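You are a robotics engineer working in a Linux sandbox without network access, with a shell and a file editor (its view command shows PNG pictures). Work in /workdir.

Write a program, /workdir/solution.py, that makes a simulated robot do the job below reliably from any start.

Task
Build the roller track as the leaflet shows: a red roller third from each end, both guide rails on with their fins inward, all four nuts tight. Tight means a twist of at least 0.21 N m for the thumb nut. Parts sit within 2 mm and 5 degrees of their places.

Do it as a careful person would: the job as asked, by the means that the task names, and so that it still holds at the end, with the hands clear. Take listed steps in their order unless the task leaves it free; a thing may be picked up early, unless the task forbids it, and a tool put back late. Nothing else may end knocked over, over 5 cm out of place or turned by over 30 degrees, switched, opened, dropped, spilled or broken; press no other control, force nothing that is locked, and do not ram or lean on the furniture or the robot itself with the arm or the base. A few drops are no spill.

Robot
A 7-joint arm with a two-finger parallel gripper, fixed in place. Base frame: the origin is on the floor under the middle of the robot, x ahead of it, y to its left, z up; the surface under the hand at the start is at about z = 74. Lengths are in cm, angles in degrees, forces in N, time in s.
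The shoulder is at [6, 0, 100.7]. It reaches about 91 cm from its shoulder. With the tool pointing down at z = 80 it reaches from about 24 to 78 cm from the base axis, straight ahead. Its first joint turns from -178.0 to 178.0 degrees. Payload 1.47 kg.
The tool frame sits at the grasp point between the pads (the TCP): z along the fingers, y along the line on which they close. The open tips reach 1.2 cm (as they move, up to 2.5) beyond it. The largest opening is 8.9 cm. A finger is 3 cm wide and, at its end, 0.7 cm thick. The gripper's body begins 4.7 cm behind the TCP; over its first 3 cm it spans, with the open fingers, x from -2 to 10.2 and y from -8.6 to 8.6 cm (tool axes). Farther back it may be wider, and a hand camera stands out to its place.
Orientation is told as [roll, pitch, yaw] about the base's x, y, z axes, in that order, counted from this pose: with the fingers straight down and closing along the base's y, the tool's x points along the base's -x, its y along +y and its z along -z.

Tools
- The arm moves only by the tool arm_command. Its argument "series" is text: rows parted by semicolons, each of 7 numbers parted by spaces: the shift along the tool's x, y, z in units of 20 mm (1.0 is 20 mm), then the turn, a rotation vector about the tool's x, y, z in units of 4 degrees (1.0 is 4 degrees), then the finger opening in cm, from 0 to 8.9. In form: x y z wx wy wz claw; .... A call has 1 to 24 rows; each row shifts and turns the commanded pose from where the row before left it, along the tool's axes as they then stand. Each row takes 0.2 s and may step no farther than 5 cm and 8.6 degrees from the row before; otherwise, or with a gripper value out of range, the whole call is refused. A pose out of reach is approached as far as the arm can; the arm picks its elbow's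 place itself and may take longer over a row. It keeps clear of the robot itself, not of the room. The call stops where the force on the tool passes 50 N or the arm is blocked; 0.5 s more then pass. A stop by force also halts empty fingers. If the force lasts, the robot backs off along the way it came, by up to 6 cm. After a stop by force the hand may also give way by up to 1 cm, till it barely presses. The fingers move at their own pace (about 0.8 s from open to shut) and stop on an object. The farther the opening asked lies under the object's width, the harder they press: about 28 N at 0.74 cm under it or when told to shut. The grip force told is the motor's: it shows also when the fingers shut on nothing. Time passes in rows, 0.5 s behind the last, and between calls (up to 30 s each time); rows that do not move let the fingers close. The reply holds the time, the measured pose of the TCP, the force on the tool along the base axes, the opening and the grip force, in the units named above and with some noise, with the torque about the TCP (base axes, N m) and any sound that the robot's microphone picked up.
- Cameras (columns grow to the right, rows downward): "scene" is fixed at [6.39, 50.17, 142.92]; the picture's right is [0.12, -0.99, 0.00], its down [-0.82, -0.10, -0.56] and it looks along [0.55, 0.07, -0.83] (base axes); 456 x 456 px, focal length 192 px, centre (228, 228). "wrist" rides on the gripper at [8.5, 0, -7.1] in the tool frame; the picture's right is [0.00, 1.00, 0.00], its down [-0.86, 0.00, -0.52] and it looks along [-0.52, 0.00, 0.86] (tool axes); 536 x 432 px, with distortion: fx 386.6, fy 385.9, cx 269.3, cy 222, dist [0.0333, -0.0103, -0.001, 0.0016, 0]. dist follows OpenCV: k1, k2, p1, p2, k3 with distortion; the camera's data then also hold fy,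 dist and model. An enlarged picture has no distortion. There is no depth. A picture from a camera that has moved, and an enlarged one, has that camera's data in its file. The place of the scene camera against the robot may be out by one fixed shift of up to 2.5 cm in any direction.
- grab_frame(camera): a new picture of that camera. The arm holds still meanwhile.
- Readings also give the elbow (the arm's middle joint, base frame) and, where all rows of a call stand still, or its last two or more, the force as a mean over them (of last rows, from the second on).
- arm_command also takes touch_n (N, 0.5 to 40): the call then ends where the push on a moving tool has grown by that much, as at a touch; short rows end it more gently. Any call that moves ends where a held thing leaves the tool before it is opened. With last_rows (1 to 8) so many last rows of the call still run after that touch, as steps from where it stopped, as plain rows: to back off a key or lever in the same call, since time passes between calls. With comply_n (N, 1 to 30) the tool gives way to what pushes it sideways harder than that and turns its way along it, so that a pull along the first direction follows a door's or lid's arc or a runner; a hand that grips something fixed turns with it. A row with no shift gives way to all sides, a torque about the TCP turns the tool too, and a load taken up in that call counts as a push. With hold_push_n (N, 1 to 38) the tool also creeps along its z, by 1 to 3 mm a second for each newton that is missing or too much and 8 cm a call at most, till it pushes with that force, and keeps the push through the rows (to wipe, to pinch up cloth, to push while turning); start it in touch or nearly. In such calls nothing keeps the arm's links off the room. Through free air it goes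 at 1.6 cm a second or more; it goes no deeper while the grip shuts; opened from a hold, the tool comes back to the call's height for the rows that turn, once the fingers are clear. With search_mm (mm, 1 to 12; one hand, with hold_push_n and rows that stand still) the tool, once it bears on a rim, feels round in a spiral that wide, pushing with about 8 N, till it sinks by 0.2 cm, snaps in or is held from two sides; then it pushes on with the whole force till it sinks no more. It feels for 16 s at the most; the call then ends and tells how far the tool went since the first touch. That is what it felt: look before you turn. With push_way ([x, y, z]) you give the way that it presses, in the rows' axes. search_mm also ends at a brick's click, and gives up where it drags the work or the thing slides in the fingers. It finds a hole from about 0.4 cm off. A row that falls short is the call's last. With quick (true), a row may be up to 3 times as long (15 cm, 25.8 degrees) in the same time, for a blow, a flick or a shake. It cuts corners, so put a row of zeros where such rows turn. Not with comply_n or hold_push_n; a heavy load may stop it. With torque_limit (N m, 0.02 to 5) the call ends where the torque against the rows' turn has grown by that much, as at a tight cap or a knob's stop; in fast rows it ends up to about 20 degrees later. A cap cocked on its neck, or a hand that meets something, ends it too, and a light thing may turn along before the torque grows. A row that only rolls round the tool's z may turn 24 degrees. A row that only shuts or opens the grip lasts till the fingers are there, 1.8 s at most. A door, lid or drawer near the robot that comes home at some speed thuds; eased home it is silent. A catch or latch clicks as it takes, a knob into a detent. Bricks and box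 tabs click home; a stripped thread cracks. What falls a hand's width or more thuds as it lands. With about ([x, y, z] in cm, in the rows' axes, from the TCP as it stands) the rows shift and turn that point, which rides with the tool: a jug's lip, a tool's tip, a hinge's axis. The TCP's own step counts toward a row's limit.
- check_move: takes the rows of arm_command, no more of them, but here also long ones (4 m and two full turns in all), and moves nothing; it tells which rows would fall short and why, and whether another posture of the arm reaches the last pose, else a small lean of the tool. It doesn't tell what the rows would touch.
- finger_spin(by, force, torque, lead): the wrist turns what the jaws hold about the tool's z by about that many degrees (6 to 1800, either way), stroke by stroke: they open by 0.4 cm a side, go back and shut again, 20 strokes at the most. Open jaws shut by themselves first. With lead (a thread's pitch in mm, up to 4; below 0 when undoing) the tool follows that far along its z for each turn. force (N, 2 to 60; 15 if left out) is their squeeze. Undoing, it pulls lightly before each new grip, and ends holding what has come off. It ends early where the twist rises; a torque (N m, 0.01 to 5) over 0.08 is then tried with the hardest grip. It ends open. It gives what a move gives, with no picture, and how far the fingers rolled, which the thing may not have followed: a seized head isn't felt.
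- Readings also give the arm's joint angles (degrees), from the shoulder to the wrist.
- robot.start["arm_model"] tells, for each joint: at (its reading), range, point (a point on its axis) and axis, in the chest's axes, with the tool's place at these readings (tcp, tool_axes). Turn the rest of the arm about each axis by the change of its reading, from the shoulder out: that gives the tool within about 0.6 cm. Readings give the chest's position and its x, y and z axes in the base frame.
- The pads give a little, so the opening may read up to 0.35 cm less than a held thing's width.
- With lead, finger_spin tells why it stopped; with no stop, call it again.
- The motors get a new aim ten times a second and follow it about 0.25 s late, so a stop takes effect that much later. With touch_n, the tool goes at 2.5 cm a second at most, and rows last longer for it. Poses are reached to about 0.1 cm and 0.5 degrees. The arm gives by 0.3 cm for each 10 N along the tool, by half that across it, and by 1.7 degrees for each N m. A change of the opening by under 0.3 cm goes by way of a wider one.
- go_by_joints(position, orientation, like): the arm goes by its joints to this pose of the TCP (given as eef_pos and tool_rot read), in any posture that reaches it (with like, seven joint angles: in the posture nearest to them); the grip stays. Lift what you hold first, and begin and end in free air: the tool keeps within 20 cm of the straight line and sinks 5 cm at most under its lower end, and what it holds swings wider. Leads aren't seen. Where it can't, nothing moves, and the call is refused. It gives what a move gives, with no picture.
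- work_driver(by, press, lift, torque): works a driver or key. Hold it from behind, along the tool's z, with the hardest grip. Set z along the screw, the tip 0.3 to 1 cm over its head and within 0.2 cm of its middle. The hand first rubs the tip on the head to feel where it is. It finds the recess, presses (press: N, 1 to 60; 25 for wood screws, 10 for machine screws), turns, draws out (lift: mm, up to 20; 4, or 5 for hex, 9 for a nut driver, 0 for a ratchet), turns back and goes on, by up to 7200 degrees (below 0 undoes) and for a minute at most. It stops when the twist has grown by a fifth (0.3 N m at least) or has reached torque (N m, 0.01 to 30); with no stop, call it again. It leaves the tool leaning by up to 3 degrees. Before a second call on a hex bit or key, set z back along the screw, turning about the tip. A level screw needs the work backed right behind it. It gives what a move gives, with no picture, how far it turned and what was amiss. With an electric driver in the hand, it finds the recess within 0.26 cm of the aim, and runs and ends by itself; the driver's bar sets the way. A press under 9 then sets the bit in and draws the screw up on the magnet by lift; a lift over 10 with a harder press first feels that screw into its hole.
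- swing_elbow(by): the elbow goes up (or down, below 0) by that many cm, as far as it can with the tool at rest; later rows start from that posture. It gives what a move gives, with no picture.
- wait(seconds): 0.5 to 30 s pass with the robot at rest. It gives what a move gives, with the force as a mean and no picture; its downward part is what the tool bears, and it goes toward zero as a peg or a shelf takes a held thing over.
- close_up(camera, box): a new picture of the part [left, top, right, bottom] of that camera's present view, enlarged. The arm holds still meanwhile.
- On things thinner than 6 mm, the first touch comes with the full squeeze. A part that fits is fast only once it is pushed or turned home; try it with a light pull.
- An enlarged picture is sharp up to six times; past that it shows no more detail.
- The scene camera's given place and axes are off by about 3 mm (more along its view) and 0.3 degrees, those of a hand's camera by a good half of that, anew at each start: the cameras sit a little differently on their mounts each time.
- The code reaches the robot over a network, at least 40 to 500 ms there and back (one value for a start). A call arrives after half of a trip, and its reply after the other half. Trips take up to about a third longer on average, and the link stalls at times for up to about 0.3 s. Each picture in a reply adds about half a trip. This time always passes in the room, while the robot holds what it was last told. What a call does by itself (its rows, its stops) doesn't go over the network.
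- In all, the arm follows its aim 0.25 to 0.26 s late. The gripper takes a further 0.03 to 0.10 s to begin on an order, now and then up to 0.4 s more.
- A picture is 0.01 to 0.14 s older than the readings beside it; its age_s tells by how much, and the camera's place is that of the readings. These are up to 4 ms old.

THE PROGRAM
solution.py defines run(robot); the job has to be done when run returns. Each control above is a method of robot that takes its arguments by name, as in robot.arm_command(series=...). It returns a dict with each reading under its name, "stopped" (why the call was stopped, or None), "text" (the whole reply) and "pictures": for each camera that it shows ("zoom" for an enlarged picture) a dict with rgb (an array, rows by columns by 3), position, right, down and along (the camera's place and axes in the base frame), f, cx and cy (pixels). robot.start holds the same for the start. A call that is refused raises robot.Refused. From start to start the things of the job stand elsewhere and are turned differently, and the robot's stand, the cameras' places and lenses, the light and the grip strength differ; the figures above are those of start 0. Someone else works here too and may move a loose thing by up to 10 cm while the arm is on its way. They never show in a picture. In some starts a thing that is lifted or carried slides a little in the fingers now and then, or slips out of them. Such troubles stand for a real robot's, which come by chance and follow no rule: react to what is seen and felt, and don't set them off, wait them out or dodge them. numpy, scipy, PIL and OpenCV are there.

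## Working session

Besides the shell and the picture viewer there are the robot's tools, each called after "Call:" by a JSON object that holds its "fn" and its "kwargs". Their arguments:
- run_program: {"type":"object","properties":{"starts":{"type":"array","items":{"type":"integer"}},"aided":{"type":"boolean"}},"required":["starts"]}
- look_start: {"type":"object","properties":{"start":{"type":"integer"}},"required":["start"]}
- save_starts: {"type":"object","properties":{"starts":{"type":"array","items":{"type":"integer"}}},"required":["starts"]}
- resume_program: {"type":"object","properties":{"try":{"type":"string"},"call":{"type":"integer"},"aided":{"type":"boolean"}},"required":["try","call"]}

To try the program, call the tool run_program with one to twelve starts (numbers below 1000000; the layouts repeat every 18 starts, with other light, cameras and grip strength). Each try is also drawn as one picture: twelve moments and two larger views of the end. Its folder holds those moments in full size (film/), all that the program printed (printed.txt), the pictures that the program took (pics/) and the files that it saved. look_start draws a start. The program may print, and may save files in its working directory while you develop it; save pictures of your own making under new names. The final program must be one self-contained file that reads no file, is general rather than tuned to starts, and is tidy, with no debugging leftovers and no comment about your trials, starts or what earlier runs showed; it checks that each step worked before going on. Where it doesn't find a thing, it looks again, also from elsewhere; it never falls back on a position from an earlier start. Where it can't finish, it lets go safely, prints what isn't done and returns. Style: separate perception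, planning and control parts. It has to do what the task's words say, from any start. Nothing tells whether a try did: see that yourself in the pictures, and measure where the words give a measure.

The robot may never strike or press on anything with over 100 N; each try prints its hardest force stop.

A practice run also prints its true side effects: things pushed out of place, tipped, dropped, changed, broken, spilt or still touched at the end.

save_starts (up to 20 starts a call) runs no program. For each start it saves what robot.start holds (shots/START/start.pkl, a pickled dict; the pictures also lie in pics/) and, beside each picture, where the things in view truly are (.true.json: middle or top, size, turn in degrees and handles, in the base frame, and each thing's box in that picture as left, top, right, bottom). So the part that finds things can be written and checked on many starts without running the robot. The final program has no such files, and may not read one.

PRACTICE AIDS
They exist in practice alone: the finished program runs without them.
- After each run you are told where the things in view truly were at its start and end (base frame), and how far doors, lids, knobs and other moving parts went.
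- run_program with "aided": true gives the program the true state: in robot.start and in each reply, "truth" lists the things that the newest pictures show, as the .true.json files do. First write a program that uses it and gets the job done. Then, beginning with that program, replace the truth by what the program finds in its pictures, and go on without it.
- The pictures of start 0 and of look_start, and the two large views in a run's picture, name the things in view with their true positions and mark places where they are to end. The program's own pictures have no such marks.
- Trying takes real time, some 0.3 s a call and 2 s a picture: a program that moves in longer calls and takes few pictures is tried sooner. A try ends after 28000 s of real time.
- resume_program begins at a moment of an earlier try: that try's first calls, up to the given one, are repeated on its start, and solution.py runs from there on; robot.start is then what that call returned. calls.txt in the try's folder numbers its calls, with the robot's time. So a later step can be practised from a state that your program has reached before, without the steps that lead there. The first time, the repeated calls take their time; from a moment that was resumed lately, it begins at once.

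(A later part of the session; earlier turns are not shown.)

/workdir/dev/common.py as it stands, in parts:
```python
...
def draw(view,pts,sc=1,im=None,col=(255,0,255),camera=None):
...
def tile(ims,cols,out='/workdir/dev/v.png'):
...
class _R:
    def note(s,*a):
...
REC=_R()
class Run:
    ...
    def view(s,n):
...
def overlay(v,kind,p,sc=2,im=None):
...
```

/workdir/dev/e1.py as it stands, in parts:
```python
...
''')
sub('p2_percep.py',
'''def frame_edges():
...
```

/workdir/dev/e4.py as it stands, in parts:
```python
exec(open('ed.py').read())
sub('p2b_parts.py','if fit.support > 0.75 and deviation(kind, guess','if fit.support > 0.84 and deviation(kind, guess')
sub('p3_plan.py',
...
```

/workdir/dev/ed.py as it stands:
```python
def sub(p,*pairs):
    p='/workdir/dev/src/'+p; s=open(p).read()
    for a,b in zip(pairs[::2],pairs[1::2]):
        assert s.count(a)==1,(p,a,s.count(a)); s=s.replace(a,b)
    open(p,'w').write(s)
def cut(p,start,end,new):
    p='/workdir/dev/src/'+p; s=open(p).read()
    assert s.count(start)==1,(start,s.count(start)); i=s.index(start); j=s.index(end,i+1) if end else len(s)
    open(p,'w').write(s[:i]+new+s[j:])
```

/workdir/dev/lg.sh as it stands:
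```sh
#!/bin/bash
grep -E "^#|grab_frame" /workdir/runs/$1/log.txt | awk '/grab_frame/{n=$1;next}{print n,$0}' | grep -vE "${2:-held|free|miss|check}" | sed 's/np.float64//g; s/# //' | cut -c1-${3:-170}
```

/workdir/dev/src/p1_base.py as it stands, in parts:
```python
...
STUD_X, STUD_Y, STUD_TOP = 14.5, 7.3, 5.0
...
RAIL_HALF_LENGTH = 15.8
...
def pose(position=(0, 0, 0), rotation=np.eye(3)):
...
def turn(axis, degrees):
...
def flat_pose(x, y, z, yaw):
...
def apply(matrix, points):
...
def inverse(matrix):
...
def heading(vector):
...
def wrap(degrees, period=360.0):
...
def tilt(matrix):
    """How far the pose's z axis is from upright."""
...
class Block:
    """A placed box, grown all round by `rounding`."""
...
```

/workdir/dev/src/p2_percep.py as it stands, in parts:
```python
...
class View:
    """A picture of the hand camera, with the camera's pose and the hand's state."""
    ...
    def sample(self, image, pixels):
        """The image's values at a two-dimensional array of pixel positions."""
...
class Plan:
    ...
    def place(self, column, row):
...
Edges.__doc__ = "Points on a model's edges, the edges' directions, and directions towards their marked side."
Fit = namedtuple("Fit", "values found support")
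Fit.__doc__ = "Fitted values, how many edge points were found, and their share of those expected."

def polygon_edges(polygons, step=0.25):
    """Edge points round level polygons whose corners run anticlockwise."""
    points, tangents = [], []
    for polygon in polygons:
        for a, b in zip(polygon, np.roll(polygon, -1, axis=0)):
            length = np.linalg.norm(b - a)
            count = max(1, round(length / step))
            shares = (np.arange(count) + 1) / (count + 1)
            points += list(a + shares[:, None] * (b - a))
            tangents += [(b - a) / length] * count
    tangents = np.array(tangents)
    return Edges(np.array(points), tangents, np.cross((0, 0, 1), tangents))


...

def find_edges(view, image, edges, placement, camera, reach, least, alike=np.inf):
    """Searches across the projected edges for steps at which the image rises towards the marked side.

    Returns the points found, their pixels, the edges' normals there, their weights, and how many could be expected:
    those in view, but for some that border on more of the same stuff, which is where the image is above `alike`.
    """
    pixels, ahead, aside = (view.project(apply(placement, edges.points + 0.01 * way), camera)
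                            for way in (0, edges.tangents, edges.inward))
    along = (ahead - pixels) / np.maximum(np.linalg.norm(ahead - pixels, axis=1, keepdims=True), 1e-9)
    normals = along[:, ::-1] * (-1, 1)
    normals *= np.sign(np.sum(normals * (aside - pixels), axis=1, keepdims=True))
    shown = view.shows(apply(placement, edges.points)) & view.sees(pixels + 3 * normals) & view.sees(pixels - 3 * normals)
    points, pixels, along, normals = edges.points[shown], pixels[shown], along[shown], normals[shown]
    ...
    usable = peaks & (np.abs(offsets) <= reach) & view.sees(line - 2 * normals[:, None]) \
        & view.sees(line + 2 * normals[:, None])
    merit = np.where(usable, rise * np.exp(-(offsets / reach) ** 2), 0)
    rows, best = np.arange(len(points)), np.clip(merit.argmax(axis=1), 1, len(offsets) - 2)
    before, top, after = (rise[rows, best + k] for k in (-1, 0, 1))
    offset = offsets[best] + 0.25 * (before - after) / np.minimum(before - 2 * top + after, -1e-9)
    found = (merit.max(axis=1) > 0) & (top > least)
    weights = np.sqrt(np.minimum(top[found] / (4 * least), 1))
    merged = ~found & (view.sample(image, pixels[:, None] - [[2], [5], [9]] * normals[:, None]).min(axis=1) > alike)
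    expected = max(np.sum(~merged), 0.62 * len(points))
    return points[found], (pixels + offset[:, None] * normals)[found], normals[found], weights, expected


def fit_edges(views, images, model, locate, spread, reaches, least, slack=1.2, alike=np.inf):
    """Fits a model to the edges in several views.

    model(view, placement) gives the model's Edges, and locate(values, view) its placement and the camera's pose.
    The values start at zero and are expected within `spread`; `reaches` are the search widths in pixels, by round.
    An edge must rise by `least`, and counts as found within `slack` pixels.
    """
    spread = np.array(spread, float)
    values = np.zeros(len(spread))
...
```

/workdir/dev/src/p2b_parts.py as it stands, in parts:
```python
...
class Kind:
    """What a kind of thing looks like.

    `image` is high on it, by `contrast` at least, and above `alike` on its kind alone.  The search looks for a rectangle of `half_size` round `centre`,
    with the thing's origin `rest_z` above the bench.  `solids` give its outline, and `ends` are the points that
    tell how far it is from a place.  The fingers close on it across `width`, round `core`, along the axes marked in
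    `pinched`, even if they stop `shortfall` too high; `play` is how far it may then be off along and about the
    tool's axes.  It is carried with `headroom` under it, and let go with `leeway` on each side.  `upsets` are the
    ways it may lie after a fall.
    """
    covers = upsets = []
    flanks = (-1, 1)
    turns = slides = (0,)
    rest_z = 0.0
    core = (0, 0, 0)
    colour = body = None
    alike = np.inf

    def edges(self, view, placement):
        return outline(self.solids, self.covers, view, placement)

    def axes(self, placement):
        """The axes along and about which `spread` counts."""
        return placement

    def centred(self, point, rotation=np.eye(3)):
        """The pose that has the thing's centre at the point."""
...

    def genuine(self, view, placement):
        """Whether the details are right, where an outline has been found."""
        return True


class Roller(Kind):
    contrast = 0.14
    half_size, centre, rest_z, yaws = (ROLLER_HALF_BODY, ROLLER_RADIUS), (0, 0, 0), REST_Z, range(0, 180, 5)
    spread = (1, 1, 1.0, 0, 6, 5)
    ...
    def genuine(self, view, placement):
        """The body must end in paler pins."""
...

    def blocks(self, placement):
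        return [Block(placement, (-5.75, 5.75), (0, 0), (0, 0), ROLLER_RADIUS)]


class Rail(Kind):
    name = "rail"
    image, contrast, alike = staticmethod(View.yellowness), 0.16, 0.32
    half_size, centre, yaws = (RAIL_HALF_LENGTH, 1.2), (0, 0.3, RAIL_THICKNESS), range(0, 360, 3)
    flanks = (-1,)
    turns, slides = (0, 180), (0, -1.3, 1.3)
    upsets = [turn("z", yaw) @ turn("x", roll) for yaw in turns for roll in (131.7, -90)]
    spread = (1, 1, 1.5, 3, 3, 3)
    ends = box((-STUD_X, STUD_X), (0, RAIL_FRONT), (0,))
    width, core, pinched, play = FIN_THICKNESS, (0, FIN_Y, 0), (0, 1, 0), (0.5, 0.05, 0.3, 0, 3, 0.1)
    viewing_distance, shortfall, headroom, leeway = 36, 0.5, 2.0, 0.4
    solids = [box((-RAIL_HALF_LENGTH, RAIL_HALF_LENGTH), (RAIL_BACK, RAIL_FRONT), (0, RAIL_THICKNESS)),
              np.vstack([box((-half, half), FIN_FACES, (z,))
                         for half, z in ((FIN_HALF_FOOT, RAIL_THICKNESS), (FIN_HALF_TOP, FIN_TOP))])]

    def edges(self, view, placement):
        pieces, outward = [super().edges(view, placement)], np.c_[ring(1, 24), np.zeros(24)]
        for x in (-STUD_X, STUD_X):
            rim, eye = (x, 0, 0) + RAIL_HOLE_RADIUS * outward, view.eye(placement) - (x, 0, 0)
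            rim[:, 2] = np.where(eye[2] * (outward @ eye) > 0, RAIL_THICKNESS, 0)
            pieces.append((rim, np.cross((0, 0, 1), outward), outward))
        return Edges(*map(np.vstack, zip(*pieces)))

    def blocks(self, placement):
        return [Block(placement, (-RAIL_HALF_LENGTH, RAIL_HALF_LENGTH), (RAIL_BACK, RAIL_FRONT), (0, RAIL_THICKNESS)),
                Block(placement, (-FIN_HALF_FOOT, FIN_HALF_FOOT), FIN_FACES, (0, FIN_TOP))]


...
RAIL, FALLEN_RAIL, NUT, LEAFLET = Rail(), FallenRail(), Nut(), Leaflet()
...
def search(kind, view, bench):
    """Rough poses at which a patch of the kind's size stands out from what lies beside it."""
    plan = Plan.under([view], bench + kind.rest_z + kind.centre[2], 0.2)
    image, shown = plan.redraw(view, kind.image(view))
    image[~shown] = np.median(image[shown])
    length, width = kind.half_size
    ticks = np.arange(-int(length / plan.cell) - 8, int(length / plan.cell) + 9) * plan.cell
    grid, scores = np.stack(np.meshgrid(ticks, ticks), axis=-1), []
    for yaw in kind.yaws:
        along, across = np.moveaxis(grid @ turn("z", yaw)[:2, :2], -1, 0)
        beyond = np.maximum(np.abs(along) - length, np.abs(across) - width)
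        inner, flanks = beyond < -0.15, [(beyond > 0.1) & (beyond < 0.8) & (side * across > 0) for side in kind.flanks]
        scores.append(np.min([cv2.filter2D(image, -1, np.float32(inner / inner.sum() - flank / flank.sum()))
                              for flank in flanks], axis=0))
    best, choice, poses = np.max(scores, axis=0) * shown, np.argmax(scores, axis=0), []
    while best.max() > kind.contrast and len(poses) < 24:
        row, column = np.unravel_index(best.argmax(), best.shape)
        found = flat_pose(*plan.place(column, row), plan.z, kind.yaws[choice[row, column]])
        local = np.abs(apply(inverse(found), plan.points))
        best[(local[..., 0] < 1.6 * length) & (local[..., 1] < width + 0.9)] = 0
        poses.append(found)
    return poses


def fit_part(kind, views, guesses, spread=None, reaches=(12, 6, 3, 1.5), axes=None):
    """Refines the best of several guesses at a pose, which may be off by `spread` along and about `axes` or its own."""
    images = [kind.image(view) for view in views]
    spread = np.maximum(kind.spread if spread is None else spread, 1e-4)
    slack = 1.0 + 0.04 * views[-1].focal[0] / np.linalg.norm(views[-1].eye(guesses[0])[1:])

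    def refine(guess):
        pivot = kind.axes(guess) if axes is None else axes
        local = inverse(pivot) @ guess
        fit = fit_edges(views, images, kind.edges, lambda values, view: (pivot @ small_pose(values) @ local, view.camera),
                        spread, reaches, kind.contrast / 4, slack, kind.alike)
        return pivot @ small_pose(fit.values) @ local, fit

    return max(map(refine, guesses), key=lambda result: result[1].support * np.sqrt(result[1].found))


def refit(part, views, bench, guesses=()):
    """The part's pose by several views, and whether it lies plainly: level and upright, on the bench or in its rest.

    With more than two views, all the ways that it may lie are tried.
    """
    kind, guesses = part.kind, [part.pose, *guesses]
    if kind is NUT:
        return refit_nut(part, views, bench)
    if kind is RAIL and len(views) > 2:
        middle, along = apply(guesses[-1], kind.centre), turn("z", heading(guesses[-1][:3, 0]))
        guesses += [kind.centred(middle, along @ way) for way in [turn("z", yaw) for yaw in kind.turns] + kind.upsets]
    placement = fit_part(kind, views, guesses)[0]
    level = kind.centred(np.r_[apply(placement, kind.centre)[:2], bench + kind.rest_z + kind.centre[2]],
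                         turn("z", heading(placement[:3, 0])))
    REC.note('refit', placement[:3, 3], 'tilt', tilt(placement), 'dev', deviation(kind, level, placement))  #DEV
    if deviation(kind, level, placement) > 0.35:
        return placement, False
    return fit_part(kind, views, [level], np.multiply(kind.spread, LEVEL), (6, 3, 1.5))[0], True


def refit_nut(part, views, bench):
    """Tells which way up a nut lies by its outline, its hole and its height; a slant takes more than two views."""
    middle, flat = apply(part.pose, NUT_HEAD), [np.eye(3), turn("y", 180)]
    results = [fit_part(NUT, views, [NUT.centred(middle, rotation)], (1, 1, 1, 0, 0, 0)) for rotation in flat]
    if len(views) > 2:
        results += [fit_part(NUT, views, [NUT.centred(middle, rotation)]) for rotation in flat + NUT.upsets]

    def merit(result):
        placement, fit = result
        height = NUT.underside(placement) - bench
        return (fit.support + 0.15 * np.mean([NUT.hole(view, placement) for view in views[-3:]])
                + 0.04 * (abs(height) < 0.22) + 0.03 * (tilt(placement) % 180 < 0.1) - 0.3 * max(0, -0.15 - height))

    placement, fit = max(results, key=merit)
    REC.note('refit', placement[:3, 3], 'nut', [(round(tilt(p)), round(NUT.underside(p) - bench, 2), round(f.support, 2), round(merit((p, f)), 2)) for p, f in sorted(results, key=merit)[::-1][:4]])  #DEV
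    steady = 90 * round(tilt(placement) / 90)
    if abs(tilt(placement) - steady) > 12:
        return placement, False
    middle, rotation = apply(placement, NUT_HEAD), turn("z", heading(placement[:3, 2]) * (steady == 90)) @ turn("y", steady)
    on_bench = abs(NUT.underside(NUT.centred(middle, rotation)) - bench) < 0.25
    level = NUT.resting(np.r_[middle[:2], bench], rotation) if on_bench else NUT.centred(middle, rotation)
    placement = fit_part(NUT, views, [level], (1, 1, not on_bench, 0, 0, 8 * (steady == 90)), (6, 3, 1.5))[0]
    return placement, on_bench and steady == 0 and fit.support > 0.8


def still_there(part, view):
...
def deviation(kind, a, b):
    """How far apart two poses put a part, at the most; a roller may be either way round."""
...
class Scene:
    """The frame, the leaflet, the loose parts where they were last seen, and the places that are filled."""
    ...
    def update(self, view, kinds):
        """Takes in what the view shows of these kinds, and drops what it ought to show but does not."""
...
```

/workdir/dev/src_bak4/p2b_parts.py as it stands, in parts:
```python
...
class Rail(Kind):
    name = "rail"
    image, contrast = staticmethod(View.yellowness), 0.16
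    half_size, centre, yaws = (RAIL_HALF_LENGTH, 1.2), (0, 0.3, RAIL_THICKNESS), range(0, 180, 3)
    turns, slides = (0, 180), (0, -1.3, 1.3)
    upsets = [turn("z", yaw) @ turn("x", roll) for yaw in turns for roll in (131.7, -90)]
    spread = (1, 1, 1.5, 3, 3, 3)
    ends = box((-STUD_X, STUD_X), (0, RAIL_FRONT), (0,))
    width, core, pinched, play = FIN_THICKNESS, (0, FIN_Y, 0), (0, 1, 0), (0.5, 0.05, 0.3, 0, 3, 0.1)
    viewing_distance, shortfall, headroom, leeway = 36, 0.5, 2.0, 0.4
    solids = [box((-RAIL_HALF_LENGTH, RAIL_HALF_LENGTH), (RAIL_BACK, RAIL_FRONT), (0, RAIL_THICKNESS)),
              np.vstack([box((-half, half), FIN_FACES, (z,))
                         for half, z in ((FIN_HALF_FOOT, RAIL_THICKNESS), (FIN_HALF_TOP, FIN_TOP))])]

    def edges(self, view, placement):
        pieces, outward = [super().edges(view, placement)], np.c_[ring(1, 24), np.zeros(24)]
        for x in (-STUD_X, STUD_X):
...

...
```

```bash
cd /workdir/dev; python3 - <<'E'
exec(open('ed.py').read())
cut('p2b_parts.py','    best, choice, poses = np.max(scores','def fit_part(','''    scores, poses = np.array(scores) * shown, []
    while scores.max() > kind.contrast and len(poses) < 24:
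        choice, row, column = np.unravel_index(scores.argmax(), scores.shape)
        poses.append(flat_pose(*plan.place(column, row), plan.z, kind.yaws[choice]))
        local = np.abs(apply(inverse(poses[-1]), plan.points))
        near = (local[..., 0] < 1.6 * length) & (local[..., 1] < width + 0.9)
        for index in np.flatnonzero(np.abs(wrap(np.subtract(kind.yaws, kind.yaws[choice]), 180)) < 200 / length):
            scores[index][near] = 0
    return poses


''')
sub('p2b_parts.py','''    upsets = [turn("z", yaw) @ turn("x", roll) for yaw in turns for roll in (131.7, -90)]''',
'''    upsets = [turn("xyz", (roll, pitch, yaw)) for yaw in turns for roll, pitch in ((131.7, 0), (-90, 0), (0, 7), (0, -7))]''')
E
python3 t16.py a > o0.txt 2>&1 & python3 t16.py b > o1.txt 2>&1; wait; cat o0.txt o1.txt
```

```text
020_start31 321 4 3.7 [([2.4, 19.2, 0.0], 0, 0, 0.99), ([2.6, 13.4, 0.0], -180, 0, 0.93)]
020_start31 340 4 4.2 [([1.9, 11.3, 1.0], 0, 133, 1.0), ([2.6, 13.8, 0.0], 179, 0, 0.92)]
020_start31 342 4 4.5 [([1.9, 11.3, 1.0], 0, 134, 1.0), ([2.6, 13.8, 0.0], 179, 0, 0.94)]
020_start31 362 4 4.9 [([1.9, 11.3, 1.0], 0, 135, 0.99), ([2.6, 13.8, 0.0], 179, 0, 0.95)]
020_start31 375 4 4.6 [([2.0, 12.7, 1.0], -1, 135, 0.92), ([2.6, 15.0, 0.0], 179, 0, 0.94)]
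020_start31 403 4 4.2 [([2.0, 12.7, 1.0], -1, 135, 0.94), ([2.6, 14.9, 0.0], 179, 0, 0.97)]
020_start31 431 4 4.6 [([2.0, 12.7, 1.0], -1, 135, 0.96), ([2.6, 14.9, 0.0], 179, 0, 0.94)]
020_start31 449 4 4.2 [([2.0, 12.7, 1.0], -1, 135, 0.93), ([2.6, 14.9, 0.0], 179, 0, 0.95)]
020_start31 367 4 4.5 [([1.8, 11.2, 0.9], 0, 134, 0.85), ([2.6, 13.7, 0.0], 179, 0, 0.78)]
020_start25 316 7 7.7 [([-2.6, 10.2, 0.3], 179, 5, 0.92), ([1.7, 9.5, 2.9], -20, 76, 0.77)]
020_start25 318 8 9.8 [([0.8, 10.0, 4.0], -20, 76, 0.77), ([-2.3, 10.2, 0.3], 178, 4, 0.94)]
020_start25 322 7 8.2 [([1.6, 10.1, 3.3], 160, 161, 0.93), ([-2.5, 10.3, 0.4], 179, 5, 0.93)]
020_start25 324 8 9.7 [([1.7, 9.5, 2.8], -20, 72, 0.81), ([-2.3, 10.2, 0.3], 178, 4, 0.93)]
020_start25 329 6 6.6 [([4.6, 7.8, 5.7], -19, 84, 0.52), ([-4.6, 10.5, 5.0], 178, 9, 0.62), ([-2.4, 10.1, 0.0], 179, 0, 0.76), ([1.6, 10.1, 3.0], -20, 20, 0.78)]
020_start25 432 6 6.4 [([-0.9, 10.9, 1.1], 178, 135, 0.97), ([-4.1, -7.4, 3.6], 0, 0, 0.73)]
020_start25 436 4 4.8 [([-1.0, 10.9, 1.1], 178, 136, 0.94)]
020_start25 480 3 4.4 [([-0.6, 3.2, 3.2], -172, 90, 0.88), ([-1.3, -7.3, 3.6], 0, 0, 0.83)]
020_start25 548 2 2.1 [([-0.0, -7.4, 3.6], 0, 0, 0.92), ([-0.1, -1.5, 3.6], 0, 0, 1.0)]
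020_start25 550 4 2.9 [([2.8, -7.4, 3.6], 0, 0, 0.71), ([-0.2, -9.1, 0.0], 0, 0, 0.45), ([3.0, -0.8, 3.6], 180, 0, 0.7)]
```

```bash
cd /workdir/dev; cat > t17.py <<'E'
from common import *
import os
R=Run('020_start25'); L=inverse(R.frame)
for ns,pick in (((324,326,329),lambda p:p.pose[2,3]),((548,550,552,555),lambda p:(L@p.pose)[1,3]),((436,438,440,442,444),lambda p:p.pose[2,3]),((480,482,484,487),lambda p:(L@p.pose)[1,3])):
    ns=[n for n in range(ns[0],ns[-1]+1) if os.path.exists(f'{R.dir}/p{n:04d}.pkl')]
    vs=[R.view(n) for n in ns]; S=Scene(R.frame); S.update(vs[0],[RAIL]); p=max(S.parts,key=pick)
    REC.on=False; t=time.time()
    a,pl=refit(p,vs[:2],S.bench); b,_=refit(p,vs,S.bench,[a])
    print(ns,[((L@q)[:3,3].round(2),Rotation.from_matrix((L@q)[:3,:3]).as_euler('xyz',degrees=True).round(1)) for q in (p.pose,a,b)],still_there(p._replace(pose=b),vs[-1]),time.time()-t)
    middle, along = apply(a, RAIL.centre), turn("z", heading(a[:3, 0]))
    for way in [turn("z", yaw) for yaw in RAIL.turns] + RAIL.upsets:
        q,f=fit_part(RAIL,vs,[RAIL.centred(middle,along@way)]); print('    ',(L@q)[:3,3].round(2),Rotation.from_matrix((L@q)[:3,:3]).as_euler('xyz',degrees=True).round(1),f.found,round(f.support,2))
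E
python3 t17.py
```

```text
[324, 326, 329] [(array([1.67, 9.53, 2.75]), array([-71.8,  -5.9, -20.5])), (array([1.2 , 9.48, 1.92]), array([-78.6,  -7.9, -20.3])), (array([1.23, 9.49, 2.04]), array([-79.3,  -8.1, -20.3]))] True 1.1075434684753418
     [ 1.6  10.18  2.59] [  3.4  -8.2 -20.3] 724 0.69
     [ 1.96 10.85  1.27] [ -5.2   4.5 160.1] 453 0.53
     [ 1.87 10.66  1.28] [134.5  -4.  -19.9] 221 0.32
     [1.12 9.53 2.02] [-79.5  -8.1 -20.3] 669 0.75
     [ 1.6  10.18  2.59] [  3.4  -8.3 -20.3] 736 0.7
     [ 1.61 10.18  2.61] [  3.4  -8.3 -20.3] 707 0.67
     [1.37 9.65 3.52] [115.3   6.4 159.5] 689 0.68
     [1.6  9.96 1.26] [-90.1   0.7 160.2] 185 0.32
     [ 1.92 10.81  1.63] [ -1.1   5.7 160. ] 492 0.56
     [ 1.97 10.89  1.18] [ -8.3   3.9 160.2] 502 0.58
[548, 550, 552, 555] [(array([-0.07, -1.48,  3.6 ]), array([ 0. ,  0. , -0.2])), (array([ 0.02, -1.5 ,  3.91]), array([-2.4,  0.6, -0.1])), (array([ 0.04, -0.75,  4.51]), array([169.5,   1.5,  -0.4]))] True 1.2862434387207031
     [ 0.01 -1.52  3.63] [-3.7  0.4 -0.2] 1462 0.92
     [ 0.03 -0.77  3.85] [  0.2  -1.5 179.7] 1212 0.8
     [ 0.04 -0.75  4.5 ] [169.5   1.6  -0.4] 1524 0.94
     [-0.13 -2.19  5.19] [-88.6   1.9  -0.2] 1085 0.72
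     [ 0.01 -1.51  3.64] [-3.5  0.4 -0.2] 1487 0.93
     [ 0.03 -1.44  3.99] [-1.2  0.1 -0.3] 1467 0.91
     [ 0.02 -1.52  4.22] [172.4  -0.7 179.8] 1404 0.82
     [ 0.42 -0.22  6.01] [-103.1    0.3  179.6] 1275 0.76
     [ 0.02 -0.77  3.85] [  0.2  -1.5 179.7] 1204 0.8
     [ 0.02 -0.77  3.86] [  0.4  -1.5 179.7] 1222 0.81
[436, 438, 441, 444] [(array([-0.99, 10.89,  1.1 ]), array([135.6,  -0.2, 177.7])), (array([-1.  , 10.87,  1.03]), array([135.3,   0. , 177.7])), (array([-1.01, 10.87,  1.06]), array([135.1,   0.1, 177.7]))] True 1.379749059677124
     [-0.86 11.66 -0.21] [  9.3   0.  177.7] 690 0.68
     [-0.85 11.15 -0.04] [ 3.5 -0.1 -2.3] 695 0.68
     [-1.01 10.87  1.06] [135.1   0.1 177.7] 1527 0.98
     [-0.86 12.36  0.08] [-90.6   4.4 178.3] 618 0.59
     [-0.24 11.47 -1.56] [  6.4   6.4 178.6] 650 0.66
     [-0.78 11.63 -0.36] [  9.3  -2.6 177.3] 686 0.67
     [-0.78 11.65 -0.01] [133.8  -0.8  -2.1] 224 0.23
     [-0.94 10.81  0.02] [-53.9   0.   -2.3] 1224 0.86
     [-1.02 11.13 -0.17] [ 3.   2.5 -2.7] 697 0.68
     [-0.72 11.13  0.37] [-9.3 -3.6 -1.8] 673 0.54
[480, 482, 484, 487] [(array([-0.64,  3.23,  3.22]), array([ -89.8,   -4.8, -171.7])), (array([-0.36,  3.57,  4.99]), array([ -92.4,    0.4, -171.1])), (array([-0.39,  3.7 ,  5.2 ]), array([ -91.9,    0.9, -170.5]))] True 1.4718358516693115
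     [-0.09  2.91  3.84] [  15.4    1.3 -170.5] 836 0.61
     [-0.11  2.32  3.78] [-0.6 -0.2  9.3] 912 0.66
     [-0.13  2.17  4.82] [ 146.5   -1.  -171.1] 580 0.38
     [-0.4   3.73  5.1 ] [ -89.2    0.8 -170.7] 1306 0.84
     [1.81 3.3  4.01] [   6.8    0.4 -170.7] 742 0.54
     [-2.2   2.57  3.58] [   7.     2.  -170.3] 715 0.52
     [-0.27  3.94  3.27] [102.1  -0.    9.2] 719 0.56
     [-0.17  3.22  5.03] [-87.9  -0.    9.2] 641 0.49
     [-1.83  2.02  3.67] [-1.3 -1.3  9.5] 960 0.69
     [0.69 2.46 3.8 ] [-0.5  0.1  9.2] 899 0.65
```

```bash
cd /workdir/dev; python3 - <<'E'
exec(open('ed.py').read())
sub('p2b_parts.py','''    def genuine(self, view, placement):
        """Whether the details are right, where an outline has been found."""
        return True
''','''    def genuine(self, view, placement):
        """Whether the details are right, where an outline has been found."""
        return True

    def odds(self, placement):
        """The weight of a pose against others whose outlines fit about as well."""
        return 1.0
''',
'''    def blocks(self, placement):
        return [Block(placement, (-RAIL_HALF_LENGTH''','''    def odds(self, placement):
        return 1.15 if tilt(placement) < 25 else 1.0

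    def blocks(self, placement):
        return [Block(placement, (-RAIL_HALF_LENGTH''',
'''key=lambda result: result[1].support * np.sqrt(result[1].found))''','''key=lambda result: kind.odds(result[0]) * result[1].support * np.sqrt(result[1].found))''')
E
cat >> t17.py <<'E'
vs=[R.view(n) for n in (324,326,329)]
q=R.frame@pose((1.6,10.18,2.59),turn('xyz',(3.4,-8.3,-20.3))); ims=[]
for v in vs:
    im=overlay(v,RAIL,q,1); pts,px,*_=find_edges(v,RAIL.image(v),RAIL.edges(v,q),q,v.camera,2.0,0.04); print(len(pts),_[-1])
    draw(v,apply(q,pts),1,im,(255,0,0)); ims+=[im]
ims+=[np.uint8(np.clip(RAIL.image(v)*400,0,255))[...,None].repeat(3,2) for v in vs]
tile(ims,3)
E
python3 t17.py | grep -v "^     "
```

```text
[324, 326, 329] [(array([1.67, 9.53, 2.75]), array([-71.8,  -5.9, -20.5])), (array([1.2 , 9.48, 1.92]), array([-78.6,  -7.9, -20.3])), (array([ 1.61, 10.18,  2.61]), array([  3.4,  -8.3, -20.3]))] True 1.2342357635498047
[548, 550, 552, 555] [(array([-0.07, -1.48,  3.6 ]), array([ 0. ,  0. , -0.2])), (array([ 0.02, -1.5 ,  3.91]), array([-2.4,  0.6, -0.1])), (array([ 0.01, -1.51,  3.65]), array([-3.5,  0.4, -0.2]))] True 2.1709375381469727
[436, 438, 441, 444] [(array([-0.99, 10.89,  1.1 ]), array([135.6,  -0.2, 177.7])), (array([-1.  , 10.87,  1.03]), array([135.3,   0. , 177.7])), (array([-1.01, 10.87,  1.06]), array([135.1,   0.1, 177.7]))] True 2.172633409500122
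[480, 482, 484, 487] [(array([1.68, 2.64, 1.57]), array([  10.2,   -1.2, -171.1])), (array([1.88, 2.82, 2.06]), array([   9. ,   -4. , -171.9])), (array([3.07, 2.84, 3.78]), array([-0.6,  0.1,  9.2]))] True 2.0827672481536865
222 332
228 407
317 438
```

View /workdir/dev/v.png

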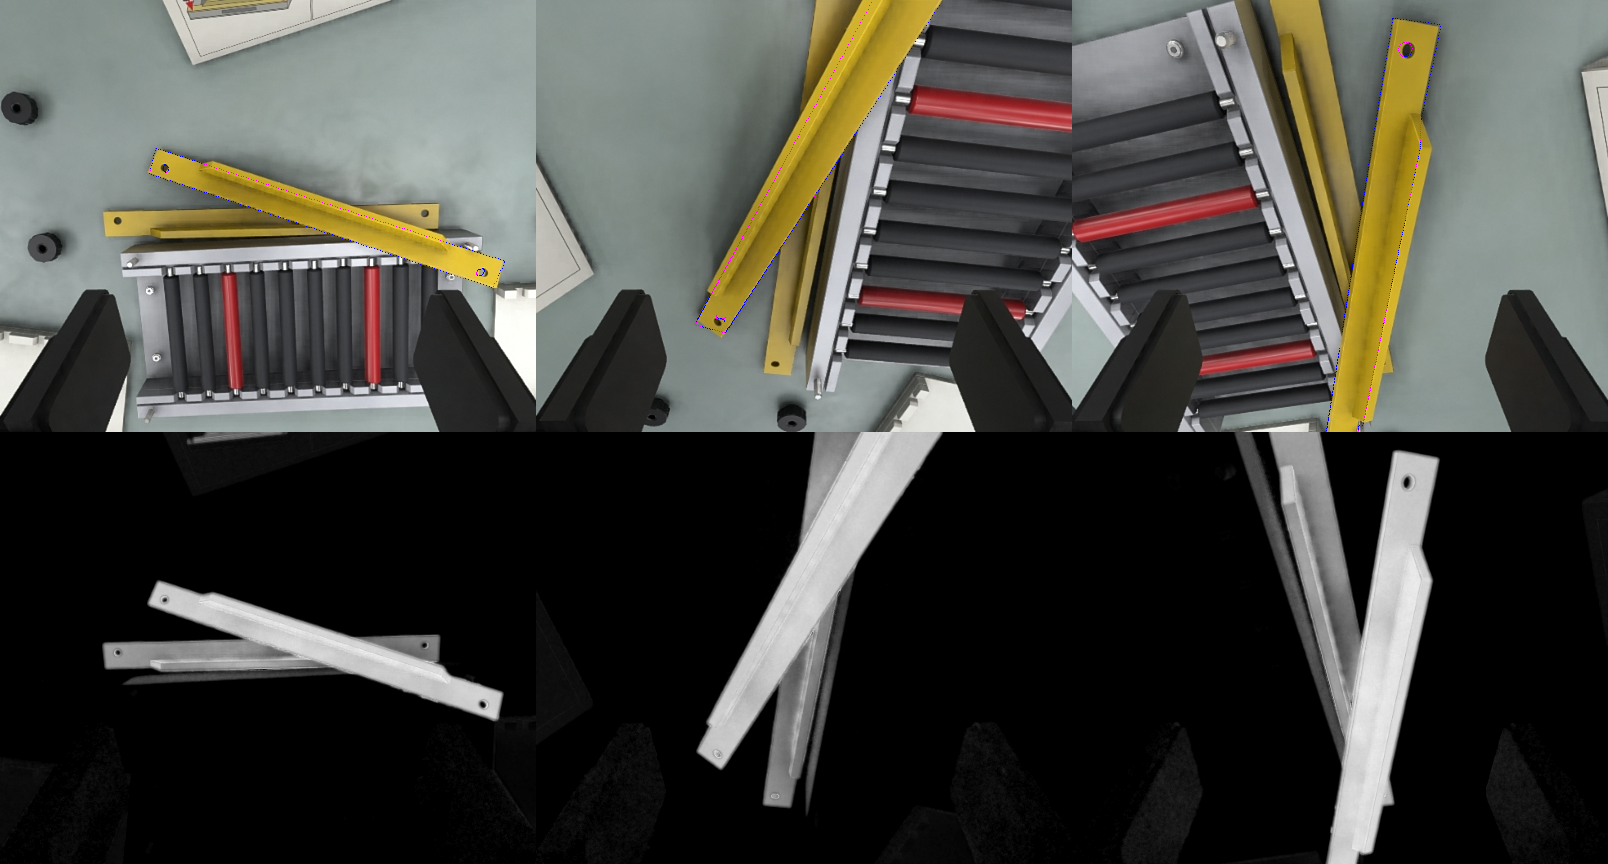

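```bash
cd /workdir/dev; python3 - <<'E'
exec(open('ed.py').read())
sub('p2b_parts.py','''
    def odds(self, placement):
        """The weight of a pose against others whose outlines fit about as well."""
        return 1.0
''','',
'''    def odds(self, placement):
        return 1.15 if tilt(placement) < 25 else 1.0

''','',
'''key=lambda result: kind.odds(result[0]) * result[1].support * np.sqrt(result[1].found))''','''key=lambda result: result[1].merit())''')
cut('p2_percep.py','Fit = namedtuple("Fit"','def polygon_edges(','''

class Fit(namedtuple("Fit", "values found support")):
    """Fitted values, how many edge points were found, and their share of those expected."""

    def merit(self):
        return self.support * np.sqrt(self.found)


''')
cut('p2b_parts.py','    kind, guesses = part.kind, [part.pose, *guesses]','    level = kind.centred(','''    kind, guesses = part.kind, [part.pose, *guesses]
    if kind is NUT:
        return refit_nut(part, views, bench)
    placement, fit = fit_part(kind, views, guesses)
    if kind is RAIL and len(views) > 2 and fit.support < 0.95:
        placement, fit = refit_rail(placement, views)
''')
sub('p2b_parts.py','''    if deviation(kind, level, placement) > 0.35:
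        return placement, False''','''    if deviation(kind, level, placement) > 0.35 or fit.support < 0.7:
        return placement, False''',
"""'dev', deviation(kind, level, placement))  #DEV""","""'dev', deviation(kind, level, placement), 'sup', fit.support)  #DEV""",
'def refit_nut(','''def refit_rail(placement, views):
    """Tries the rail rolled all the way round; as some outlines are much alike, upright poses are favoured."""
    middle, results = apply(placement, RAIL.centre), []
    for yaw, roll in product(RAIL.turns, range(0, 360, 30)):
        guess = RAIL.centred(middle, turn("xz", (roll, heading(placement[:3, 0]) + yaw)))
        results.append(fit_part(RAIL, views, [guess], (2, 2, 2, 10, 8, 3), (30, 15, 6, 3, 1.5)))
    REC.note('rolls', [(round(tilt(p)), round(f.support, 2), round(f.merit(), 1)) for p, f in sorted(results, key=lambda r: -r[1].merit())[:6]])  #DEV
    return max(results, key=lambda result: result[1].merit() * (1.1 if tilt(result[0]) < 30 else 1))


def refit_nut(''')
E
cat > t17.py <<'E'
from common import *
import os
cases=[('020_start25',(324,329),'z'),('020_start25',(548,555),'y'),('020_start25',(436,444),'z'),('020_start25',(480,487),'y'),('020_start25',(505,512),'y'),('020_start25',(458,466),'y'),
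 ('020_start25',(392,399),'z'),('020_start31',(362,367),'z'),('020_start31',(362,367),'y'),('020_start31',(321,328),'y'),('020_start25',(324,329),'-z')]
for run,ns,key in cases[int(sys.argv[1])::2]:
    R=Run(run); L=inverse(R.frame)
    ns=[n for n in range(ns[0],ns[-1]+1) if os.path.exists(f'{R.dir}/p{n:04d}.pkl')]
    vs=[R.view(n) for n in ns]; S=Scene(R.frame); S.update(vs[0],[RAIL]); p=max(S.parts,key=lambda p:(L@p.pose)['xyz'.index(key[-1]),3]*(-1 if key[0]=='-' else 1))
    t=time.time(); print(run,ns,key)
    a,pl=refit(p,vs[:2],S.bench); b,_=refit(p,vs,S.bench,[a])
    print('   ',pl,[((L@q)[:3,3].round(2).tolist(),Rotation.from_matrix((L@q)[:3,:3]).as_euler('xyz',degrees=True).round(1).tolist()) for q in (p.pose,a,b)],still_there(p._replace(pose=b),vs[-1]),round(time.time()-t,1),flush=True)
E
python3 t17.py 0 > o0.txt 2>&1 & python3 t17.py 1 > o1.txt 2>&1; wait; cat o0.txt o1.txt | sed 's/np.float64//g'
```

```text
020_start25 [324, 326, 329] z
# refit [56.806, 41.075, 75.952] tilt 78.697 dev 3.932 sup 0.737
# rolls [(25, (0.92), (30.1)), (25, (0.92), (30.1)), (25, (0.91), (29.9)), (115, (0.84), (26.1)), (115, (0.84), (26.1)), (115, (0.84), (26.0))]
# refit [57.495, 41.259, 76.685] tilt 24.851 dev 4.669 sup 0.916
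    False [([1.67, 9.53, 2.75], [-71.8, -5.9, -20.5]), ([1.2, 9.48, 1.92], [-78.6, -7.9, -20.3]), ([1.56, 10.09, 2.66], [-23.6, -8.0, -20.3])] True 5.5
020_start25 [436, 438, 441, 444] z
# refit [56.231, 43.613, 75.06] tilt 135.319 dev 2.715 sup 0.978
# refit [56.232, 43.625, 75.087] tilt 135.13 dev 2.749 sup 0.976
    False [([-0.99, 10.89, 1.1], [135.6, -0.2, 177.7]), ([-1.0, 10.87, 1.03], [135.3, 0.0, 177.7]), ([-1.01, 10.87, 1.06], [135.1, 0.1, 177.7])] True 0.6
020_start25 [505, 507, 509, 512] y
# refit [49.354, 35.648, 79.016] tilt 87.433 dev 5.161 sup 0.931
# rolls [(88, (0.91), (35.1)), (88, (0.91), (35.1)), (92, (0.86), (32.9)), (179, (0.69), (23.2)), (2, (0.68), (22.7)), (1, (0.7), (22.6))]
# refit [49.325, 35.682, 79.061] tilt 87.591 dev 5.137 sup 0.909
    False [([-0.5, 0.44, 5.79], [-88.0, -1.6, -0.1]), ([-0.23, 0.37, 4.99], [-87.4, 0.7, -0.3]), ([-0.28, 0.37, 5.03], [-87.6, 0.4, -0.3])] True 7.2
020_start25 [392, 394, 396, 399] z
# refit [51.589, 35.65, 77.955] tilt 2.141 dev 4.082 sup 0.978
# rolls [(1, (0.94), (36.7)), (9, (0.92), (36.2)), (4, (0.91), (36.1)), (4, (0.93), (36.0)), (177, (0.91), (35.9)), (168, (0.92), (35.9))]
# refit [51.069, 35.228, 78.084] tilt 1.074 dev 4.087 sup 0.939
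    False [([1.2, 1.94, 3.72], [4.4, 0.6, 173.2]), ([1.35, 1.95, 3.93], [2.1, -0.4, 173.0]), ([1.28, 1.29, 4.05], [-1.1, 0.1, -6.8])] True 7.3
020_start31 [362, 364, 367] y
# refit [53.788, 36.082, 74.02] tilt 1.931 dev 0.185 sup 0.972
# refit [53.831, 36.042, 74.195] tilt 1.464 dev 0.51 sup 0.97
    True [([2.55, 13.79, 0.0], [0.0, -0.0, 179.1]), ([2.49, 13.76, 0.0], [0.0, -0.0, 179.1]), ([2.67, 13.74, 0.24], [-1.0, -1.1, 179.2])] True 0.5
020_start25 [324, 326, 329] -z
# refit [54.707, 44.174, 74.249] tilt 3.471 dev 0.301 sup 0.917
# rolls [(3, (0.92), (25.2)), (3, (0.92), (25.0)), (3, (0.92), (25.0)), (157, (0.87), (23.2)), (157, (0.86), (23.1)), (158, (0.83), (22.1))]
# refit [54.716, 44.134, 74.164] tilt 3.113 dev 0.169 sup 0.918
    True [([-2.31, 10.19, 0.27], [-4.3, -1.2, 178.4]), ([-2.54, 10.13, 0.0], [-0.0, -0.0, 178.6]), ([-2.5, 10.09, 0.0], [-0.0, -0.0, 178.6])] True 5.6
020_start25 [548, 550, 552, 555] y
# refit [48.21, 34.144, 77.94] tilt 2.466 dev 4.056 sup 0.98
# rolls [(169, (0.95), (37.0)), (169, (0.94), (36.9)), (178, (0.9), (35.4)), (178, (0.9), (35.4)), (4, (0.92), (35.0)), (4, (0.92), (35.0))]
# refit [48.188, 34.139, 77.658] tilt 3.701 dev 3.73 sup 0.918
    False [([-0.07, -1.48, 3.6], [0.0, 0.0, -0.2]), ([0.02, -1.5, 3.91], [-2.4, 0.6, -0.1]), ([0.01, -1.52, 3.63], [-3.7, 0.4, -0.2])] True 7.4
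020_start25 [480, 482, 484, 487] y
# refit [51.525, 38.0, 79.02] tilt 92.417 dev 5.097 sup 0.882
# rolls [(89, (0.85), (30.9)), (92, (0.85), (30.6)), (89, (0.84), (30.2)), (89, (0.82), (29.0)), (83, (0.71), (21.5)), (2, (0.68), (21.0))]
# refit [51.606, 38.142, 79.136] tilt 89.365 dev 5.304 sup 0.852
    False [([-0.64, 3.23, 3.22], [-89.8, -4.8, -171.7]), ([-0.36, 3.57, 4.99], [-92.4, 0.4, -171.1]), ([-0.4, 3.73, 5.11], [-89.4, 0.8, -170.7])] True 6.9
020_start25 [458, 460, 463, 466] y
# refit [49.265, 35.107, 78.088] tilt 176.661 dev 4.921 sup 0.672
# rolls [(5, (0.89), (33.4)), (4, (0.89), (33.2)), (98, (0.86), (30.7)), (83, (0.81), (28.0)), (83, (0.81), (27.9)), (173, (0.74), (25.8))]
# refit [49.239, 35.132, 77.575] tilt 4.762 dev 3.578 sup 0.892
    False [([0.95, 0.2, 5.81], [155.3, 0.4, -2.9]), ([0.09, -0.08, 4.06], [176.7, 0.7, -2.9]), ([0.05, -0.08, 3.55], [-4.8, -0.1, 177.2])] True 7.2
020_start31 [362, 364, 367] z
# refit [51.573, 34.814, 74.874] tilt 133.477 dev 2.742 sup 0.99
# refit [51.543, 34.834, 74.969] tilt 133.808 dev 2.735 sup 0.995
    False [([1.92, 11.3, 1.03], [134.5, 0.5, -0.0]), ([1.94, 11.28, 0.92], [133.5, 0.6, -0.1]), ([1.9, 11.27, 1.01], [133.8, 0.2, -0.1])] True 0.3
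020_start31 [321, 323, 325, 328] y
# refit [57.696, 40.132, 74.621] tilt 4.374 dev 0.986 sup 0.942
# rolls [(3, (0.98), (38.6)), (3, (0.98), (38.6)), (167, (0.98), (38.6)), (11, (0.96), (38.0)), (177, (0.95), (38.0)), (177, (0.95), (38.0))]
# refit [57.605, 40.063, 74.112] tilt 2.884 dev 0.159 sup 0.979
    False [([2.42, 19.25, 0.0], [0.0, 0.0, 0.2]), ([2.5, 19.37, 0.66], [4.3, 0.8, 0.1]), ([2.49, 19.26, 0.0], [0.0, 0.0, 0.2])] True 7.8
```

```bash
cd /workdir/dev; python3 - <<'E'
exec(open('ed.py').read())
sub('p2_percep.py','reach, least, alike=np.inf):','reach, least, alike=None):','slack=1.2, alike=np.inf):','slack=1.2, alike=None):',
'''those in view, but for some that border on more of the same stuff, which is where the image is above `alike`.''',
'''those in view, but for some that border on another thing like it, as alike(points, values beside them) tells.''',
'''    merged = ~found & (view.sample(image, pixels[:, None] - [[2], [5], [9]] * normals[:, None]).min(axis=1) > alike)
    expected = max(np.sum(~merged), 0.62 * len(points))
''','''    expected = len(points)
    if alike is not None:
        beside = view.sample(image, pixels[:, None] - [[2], [5], [9]] * normals[:, None])
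        expected = max(np.sum(found | ~alike(points, beside)), 0.62 * expected)
''')
sub('p2b_parts.py',''', and above `alike` on its kind alone.  The search''','''.  The search''',
'''    colour = body = None
    alike = np.inf
''','''    colour = body = alike = None
''',
'''    image, contrast, alike = staticmethod(View.yellowness), 0.16, 0.32''','''    image, contrast = staticmethod(View.yellowness), 0.16''',
'''    def blocks(self, placement):
        return [Block(placement, (-RAIL_HALF_LENGTH''','''    def alike(self, points, beside):
        """Which edge points have the other rail beside them; the ends and the holes must show all the same."""
        return (beside.min(axis=1) > 2 * self.contrast) & (np.abs(points[:, 0]) < STUD_X - 0.5)

    def blocks(self, placement):
        return [Block(placement, (-RAIL_HALF_LENGTH''')
E
python3 t17.py 0 > o0.txt 2>&1 & python3 t17.py 1 > o1.txt 2>&1; wait; cat o0.txt o1.txt | sed 's/np.float64//g' | grep -v "# refit"; python3 t16.py a > o0.txt 2>&1 & python3 t16.py b > o1.txt 2>&1; wait; cat o0.txt o1.txt
```

```text
020_start25 [324, 326, 329] z
# rolls [(25, (0.9), (29.8)), (25, (0.9), (29.7)), (25, (0.9), (29.6)), (115, (0.81), (25.1)), (115, (0.81), (25.1)), (115, (0.81), (25.0))]
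    False [([1.67, 9.53, 2.75], [-71.8, -5.9, -20.5]), ([1.2, 9.48, 1.92], [-78.6, -7.9, -20.3]), ([1.56, 10.09, 2.66], [-23.6, -8.0, -20.3])] True 6.0
020_start25 [436, 438, 441, 444] z
# rolls [(135, (0.94), (36.7)), (135, (0.94), (36.7)), (135, (0.94), (36.7)), (135, (0.94), (36.6)), (46, (0.8), (28.0)), (46, (0.8), (28.0))]
    False [([-0.99, 10.89, 1.1], [135.6, -0.2, 177.7]), ([-1.0, 10.87, 1.03], [135.3, 0.0, 177.7]), ([-1.01, 10.87, 1.06], [135.1, 0.1, 177.7])] True 7.5
020_start25 [505, 507, 509, 512] y
# rolls [(88, (0.91), (35.1)), (88, (0.91), (35.1)), (92, (0.86), (32.9)), (179, (0.69), (23.2)), (2, (0.68), (22.7)), (1, (0.69), (22.5))]
    False [([-0.5, 0.44, 5.79], [-88.0, -1.6, -0.1]), ([-0.23, 0.37, 4.99], [-87.4, 0.7, -0.3]), ([-0.28, 0.37, 5.03], [-87.6, 0.4, -0.3])] True 7.7
020_start25 [392, 394, 396, 399] z
# rolls [(1, (0.93), (36.4)), (4, (0.91), (35.9)), (4, (0.9), (35.8)), (169, (0.9), (35.3)), (177, (0.9), (35.3)), (177, (0.9), (35.2))]
    False [([1.04, 1.21, 3.66], [3.5, -1.2, -6.5]), ([1.29, 1.37, 4.52], [7.4, 2.7, -6.9]), ([1.28, 1.29, 4.06], [-1.1, 0.1, -6.8])] True 7.7
020_start31 [362, 364, 367] y
# rolls [(1, (0.91), (27.0)), (4, (0.92), (26.9)), (4, (0.92), (26.9)), (178, (0.86), (25.5)), (178, (0.86), (25.5)), (173, (0.86), (25.4))]
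    True [([2.55, 13.79, 0.0], [0.0, -0.0, 179.1]), ([2.49, 13.76, 0.0], [0.0, -0.0, 179.1]), ([2.66, 13.75, 0.23], [-1.1, -1.0, 179.2])] True 5.4
020_start25 [324, 326, 329] -z
# rolls [(3, (0.86), (23.4)), (3, (0.85), (23.4)), (3, (0.85), (23.4)), (157, (0.8), (21.5)), (157, (0.8), (21.5)), (93, (0.69), (17.3))]
    True [([-2.31, 10.19, 0.27], [-4.3, -1.2, 178.4]), ([-2.54, 10.13, 0.0], [-0.0, -0.0, 178.6]), ([-2.51, 10.09, 0.0], [-0.0, -0.0, 178.6])] True 5.9
020_start25 [548, 550, 552, 555] y
# rolls [(178, (0.89), (35.0)), (178, (0.89), (35.0)), (169, (0.89), (34.8)), (169, (0.89), (34.7)), (4, (0.91), (34.6)), (178, (0.89), (34.6))]
    False [([-0.07, -1.48, 3.6], [0.0, 0.0, -0.2]), ([0.02, -1.5, 3.91], [-2.4, 0.6, -0.1]), ([0.01, -1.52, 3.63], [-3.7, 0.4, -0.2])] True 7.7
020_start25 [480, 482, 484, 487] y
# rolls [(89, (0.85), (30.9)), (92, (0.85), (30.6)), (89, (0.84), (30.2)), (89, (0.82), (29.0)), (83, (0.7), (21.4)), (2, (0.68), (20.9))]
    False [([-0.64, 3.23, 3.22], [-89.8, -4.8, -171.7]), ([-0.36, 3.57, 4.99], [-92.4, 0.4, -171.1]), ([-0.4, 3.73, 5.11], [-89.4, 0.8, -170.7])] True 7.3
020_start25 [458, 460, 463, 466] y
# rolls [(5, (0.88), (32.8)), (4, (0.87), (32.5)), (98, (0.84), (29.9)), (83, (0.76), (26.2)), (83, (0.76), (26.0)), (173, (0.71), (24.6))]
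    False [([0.95, 0.2, 5.81], [155.3, 0.4, -2.9]), ([0.09, -0.08, 4.06], [176.7, 0.7, -2.9]), ([0.05, -0.08, 3.55], [-4.8, -0.1, 177.2])] True 7.7
020_start31 [362, 364, 367] z
    False [([1.92, 11.3, 1.03], [134.5, 0.5, -0.0]), ([1.94, 11.28, 0.92], [133.5, 0.6, -0.1]), ([1.9, 11.27, 1.01], [133.8, 0.2, -0.1])] True 0.4
020_start31 [321, 323, 325, 328] y
# rolls [(3, (0.96), (37.7)), (3, (0.96), (37.7)), (177, (0.93), (37.3)), (177, (0.93), (37.2)), (177, (0.93), (37.2)), (177, (0.93), (37.0))]
    False [([2.42, 19.25, 0.0], [0.0, 0.0, 0.2]), ([2.5, 19.37, 0.66], [4.3, 0.8, 0.1]), ([2.49, 19.26, 0.0], [0.0, 0.0, 0.2])] True 7.8
020_start31 321 4 5.2 [([2.4, 19.2, 0.0], 0, 0, 0.99), ([2.6, 13.4, 0.0], -180, 0, 0.92)]
020_start31 340 4 7.2 [([1.9, 11.3, 1.0], 0, 133, 0.83), ([2.2, 13.8, 2.2], 179, 5, 0.79)]
020_start31 342 4 5.5 [([1.9, 11.3, 1.0], 0, 134, 0.82), ([2.6, 13.8, 0.0], 179, 0, 0.93)]
020_start31 362 4 6.2 [([1.9, 11.3, 1.0], 0, 135, 0.83), ([2.6, 13.8, 0.0], 179, 0, 0.93)]
020_start31 375 4 7.4 [([2.0, 12.7, 1.0], -1, 135, 0.76), ([2.1, 15.0, 0.3], 179, 4, 0.9)]
020_start31 403 4 7.3 [([2.0, 12.7, 1.0], -1, 135, 0.77), ([2.1, 15.0, 0.2], 179, 4, 0.91)]
020_start31 431 4 7.2 [([2.0, 12.7, 1.0], -1, 135, 0.79), ([2.1, 15.0, 0.2], 179, 5, 0.89)]
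020_start31 449 4 7.3 [([2.0, 12.7, 1.0], -1, 135, 0.77), ([2.1, 15.0, 0.3], 179, 5, 0.91)]
020_start31 367 4 8.5 [([1.8, 11.2, 0.9], 0, 134, 0.76), ([2.4, 13.8, 0.6], 179, 2, 0.71)]
020_start25 316 7 11.7 [([-2.6, 10.2, 0.3], 179, 5, 0.91), ([1.7, 9.5, 2.9], -20, 76, 0.7)]
020_start25 318 8 14.0 [([0.8, 10.0, 4.0], -20, 76, 0.71), ([-2.3, 10.2, 0.3], 178, 4, 0.92)]
020_start25 322 7 11.9 [([1.6, 10.1, 3.3], 160, 161, 0.9), ([-2.5, 10.3, 0.4], 179, 5, 0.91)]
020_start25 324 8 14.1 [([1.7, 9.5, 2.8], -20, 72, 0.74), ([-2.3, 10.2, 0.3], 178, 4, 0.91)]
020_start25 329 6 11.4 [([4.6, 7.8, 5.7], -19, 84, 0.52), ([-4.6, 10.5, 5.0], 178, 9, 0.56), ([-2.5, 10.2, 0.3], 178, 2, 0.65), ([1.6, 10.1, 3.0], -20, 20, 0.78)]
020_start25 432 6 9.1 [([-0.9, 10.9, 1.1], 178, 135, 0.86), ([-2.5, -7.3, 3.6], 0, 0, 0.66)]
020_start25 436 4 6.9 [([-1.0, 10.9, 1.1], 178, 136, 0.86)]
020_start25 480 3 6.2 [([-0.6, 3.2, 3.2], -172, 90, 0.88), ([0.3, -7.3, 3.6], 0, 0, 0.75)]
020_start25 548 2 3.5 [([-0.0, -7.4, 3.6], 0, 0, 0.92), ([-0.1, -1.5, 3.6], 0, 0, 1.0)]
020_start25 550 4 3.9 [([2.8, -7.4, 3.6], 0, 0, 0.71), ([-0.2, -9.1, 0.0], 0, 0, 0.44), ([3.0, -0.8, 3.6], 180, 0, 0.7)]
```

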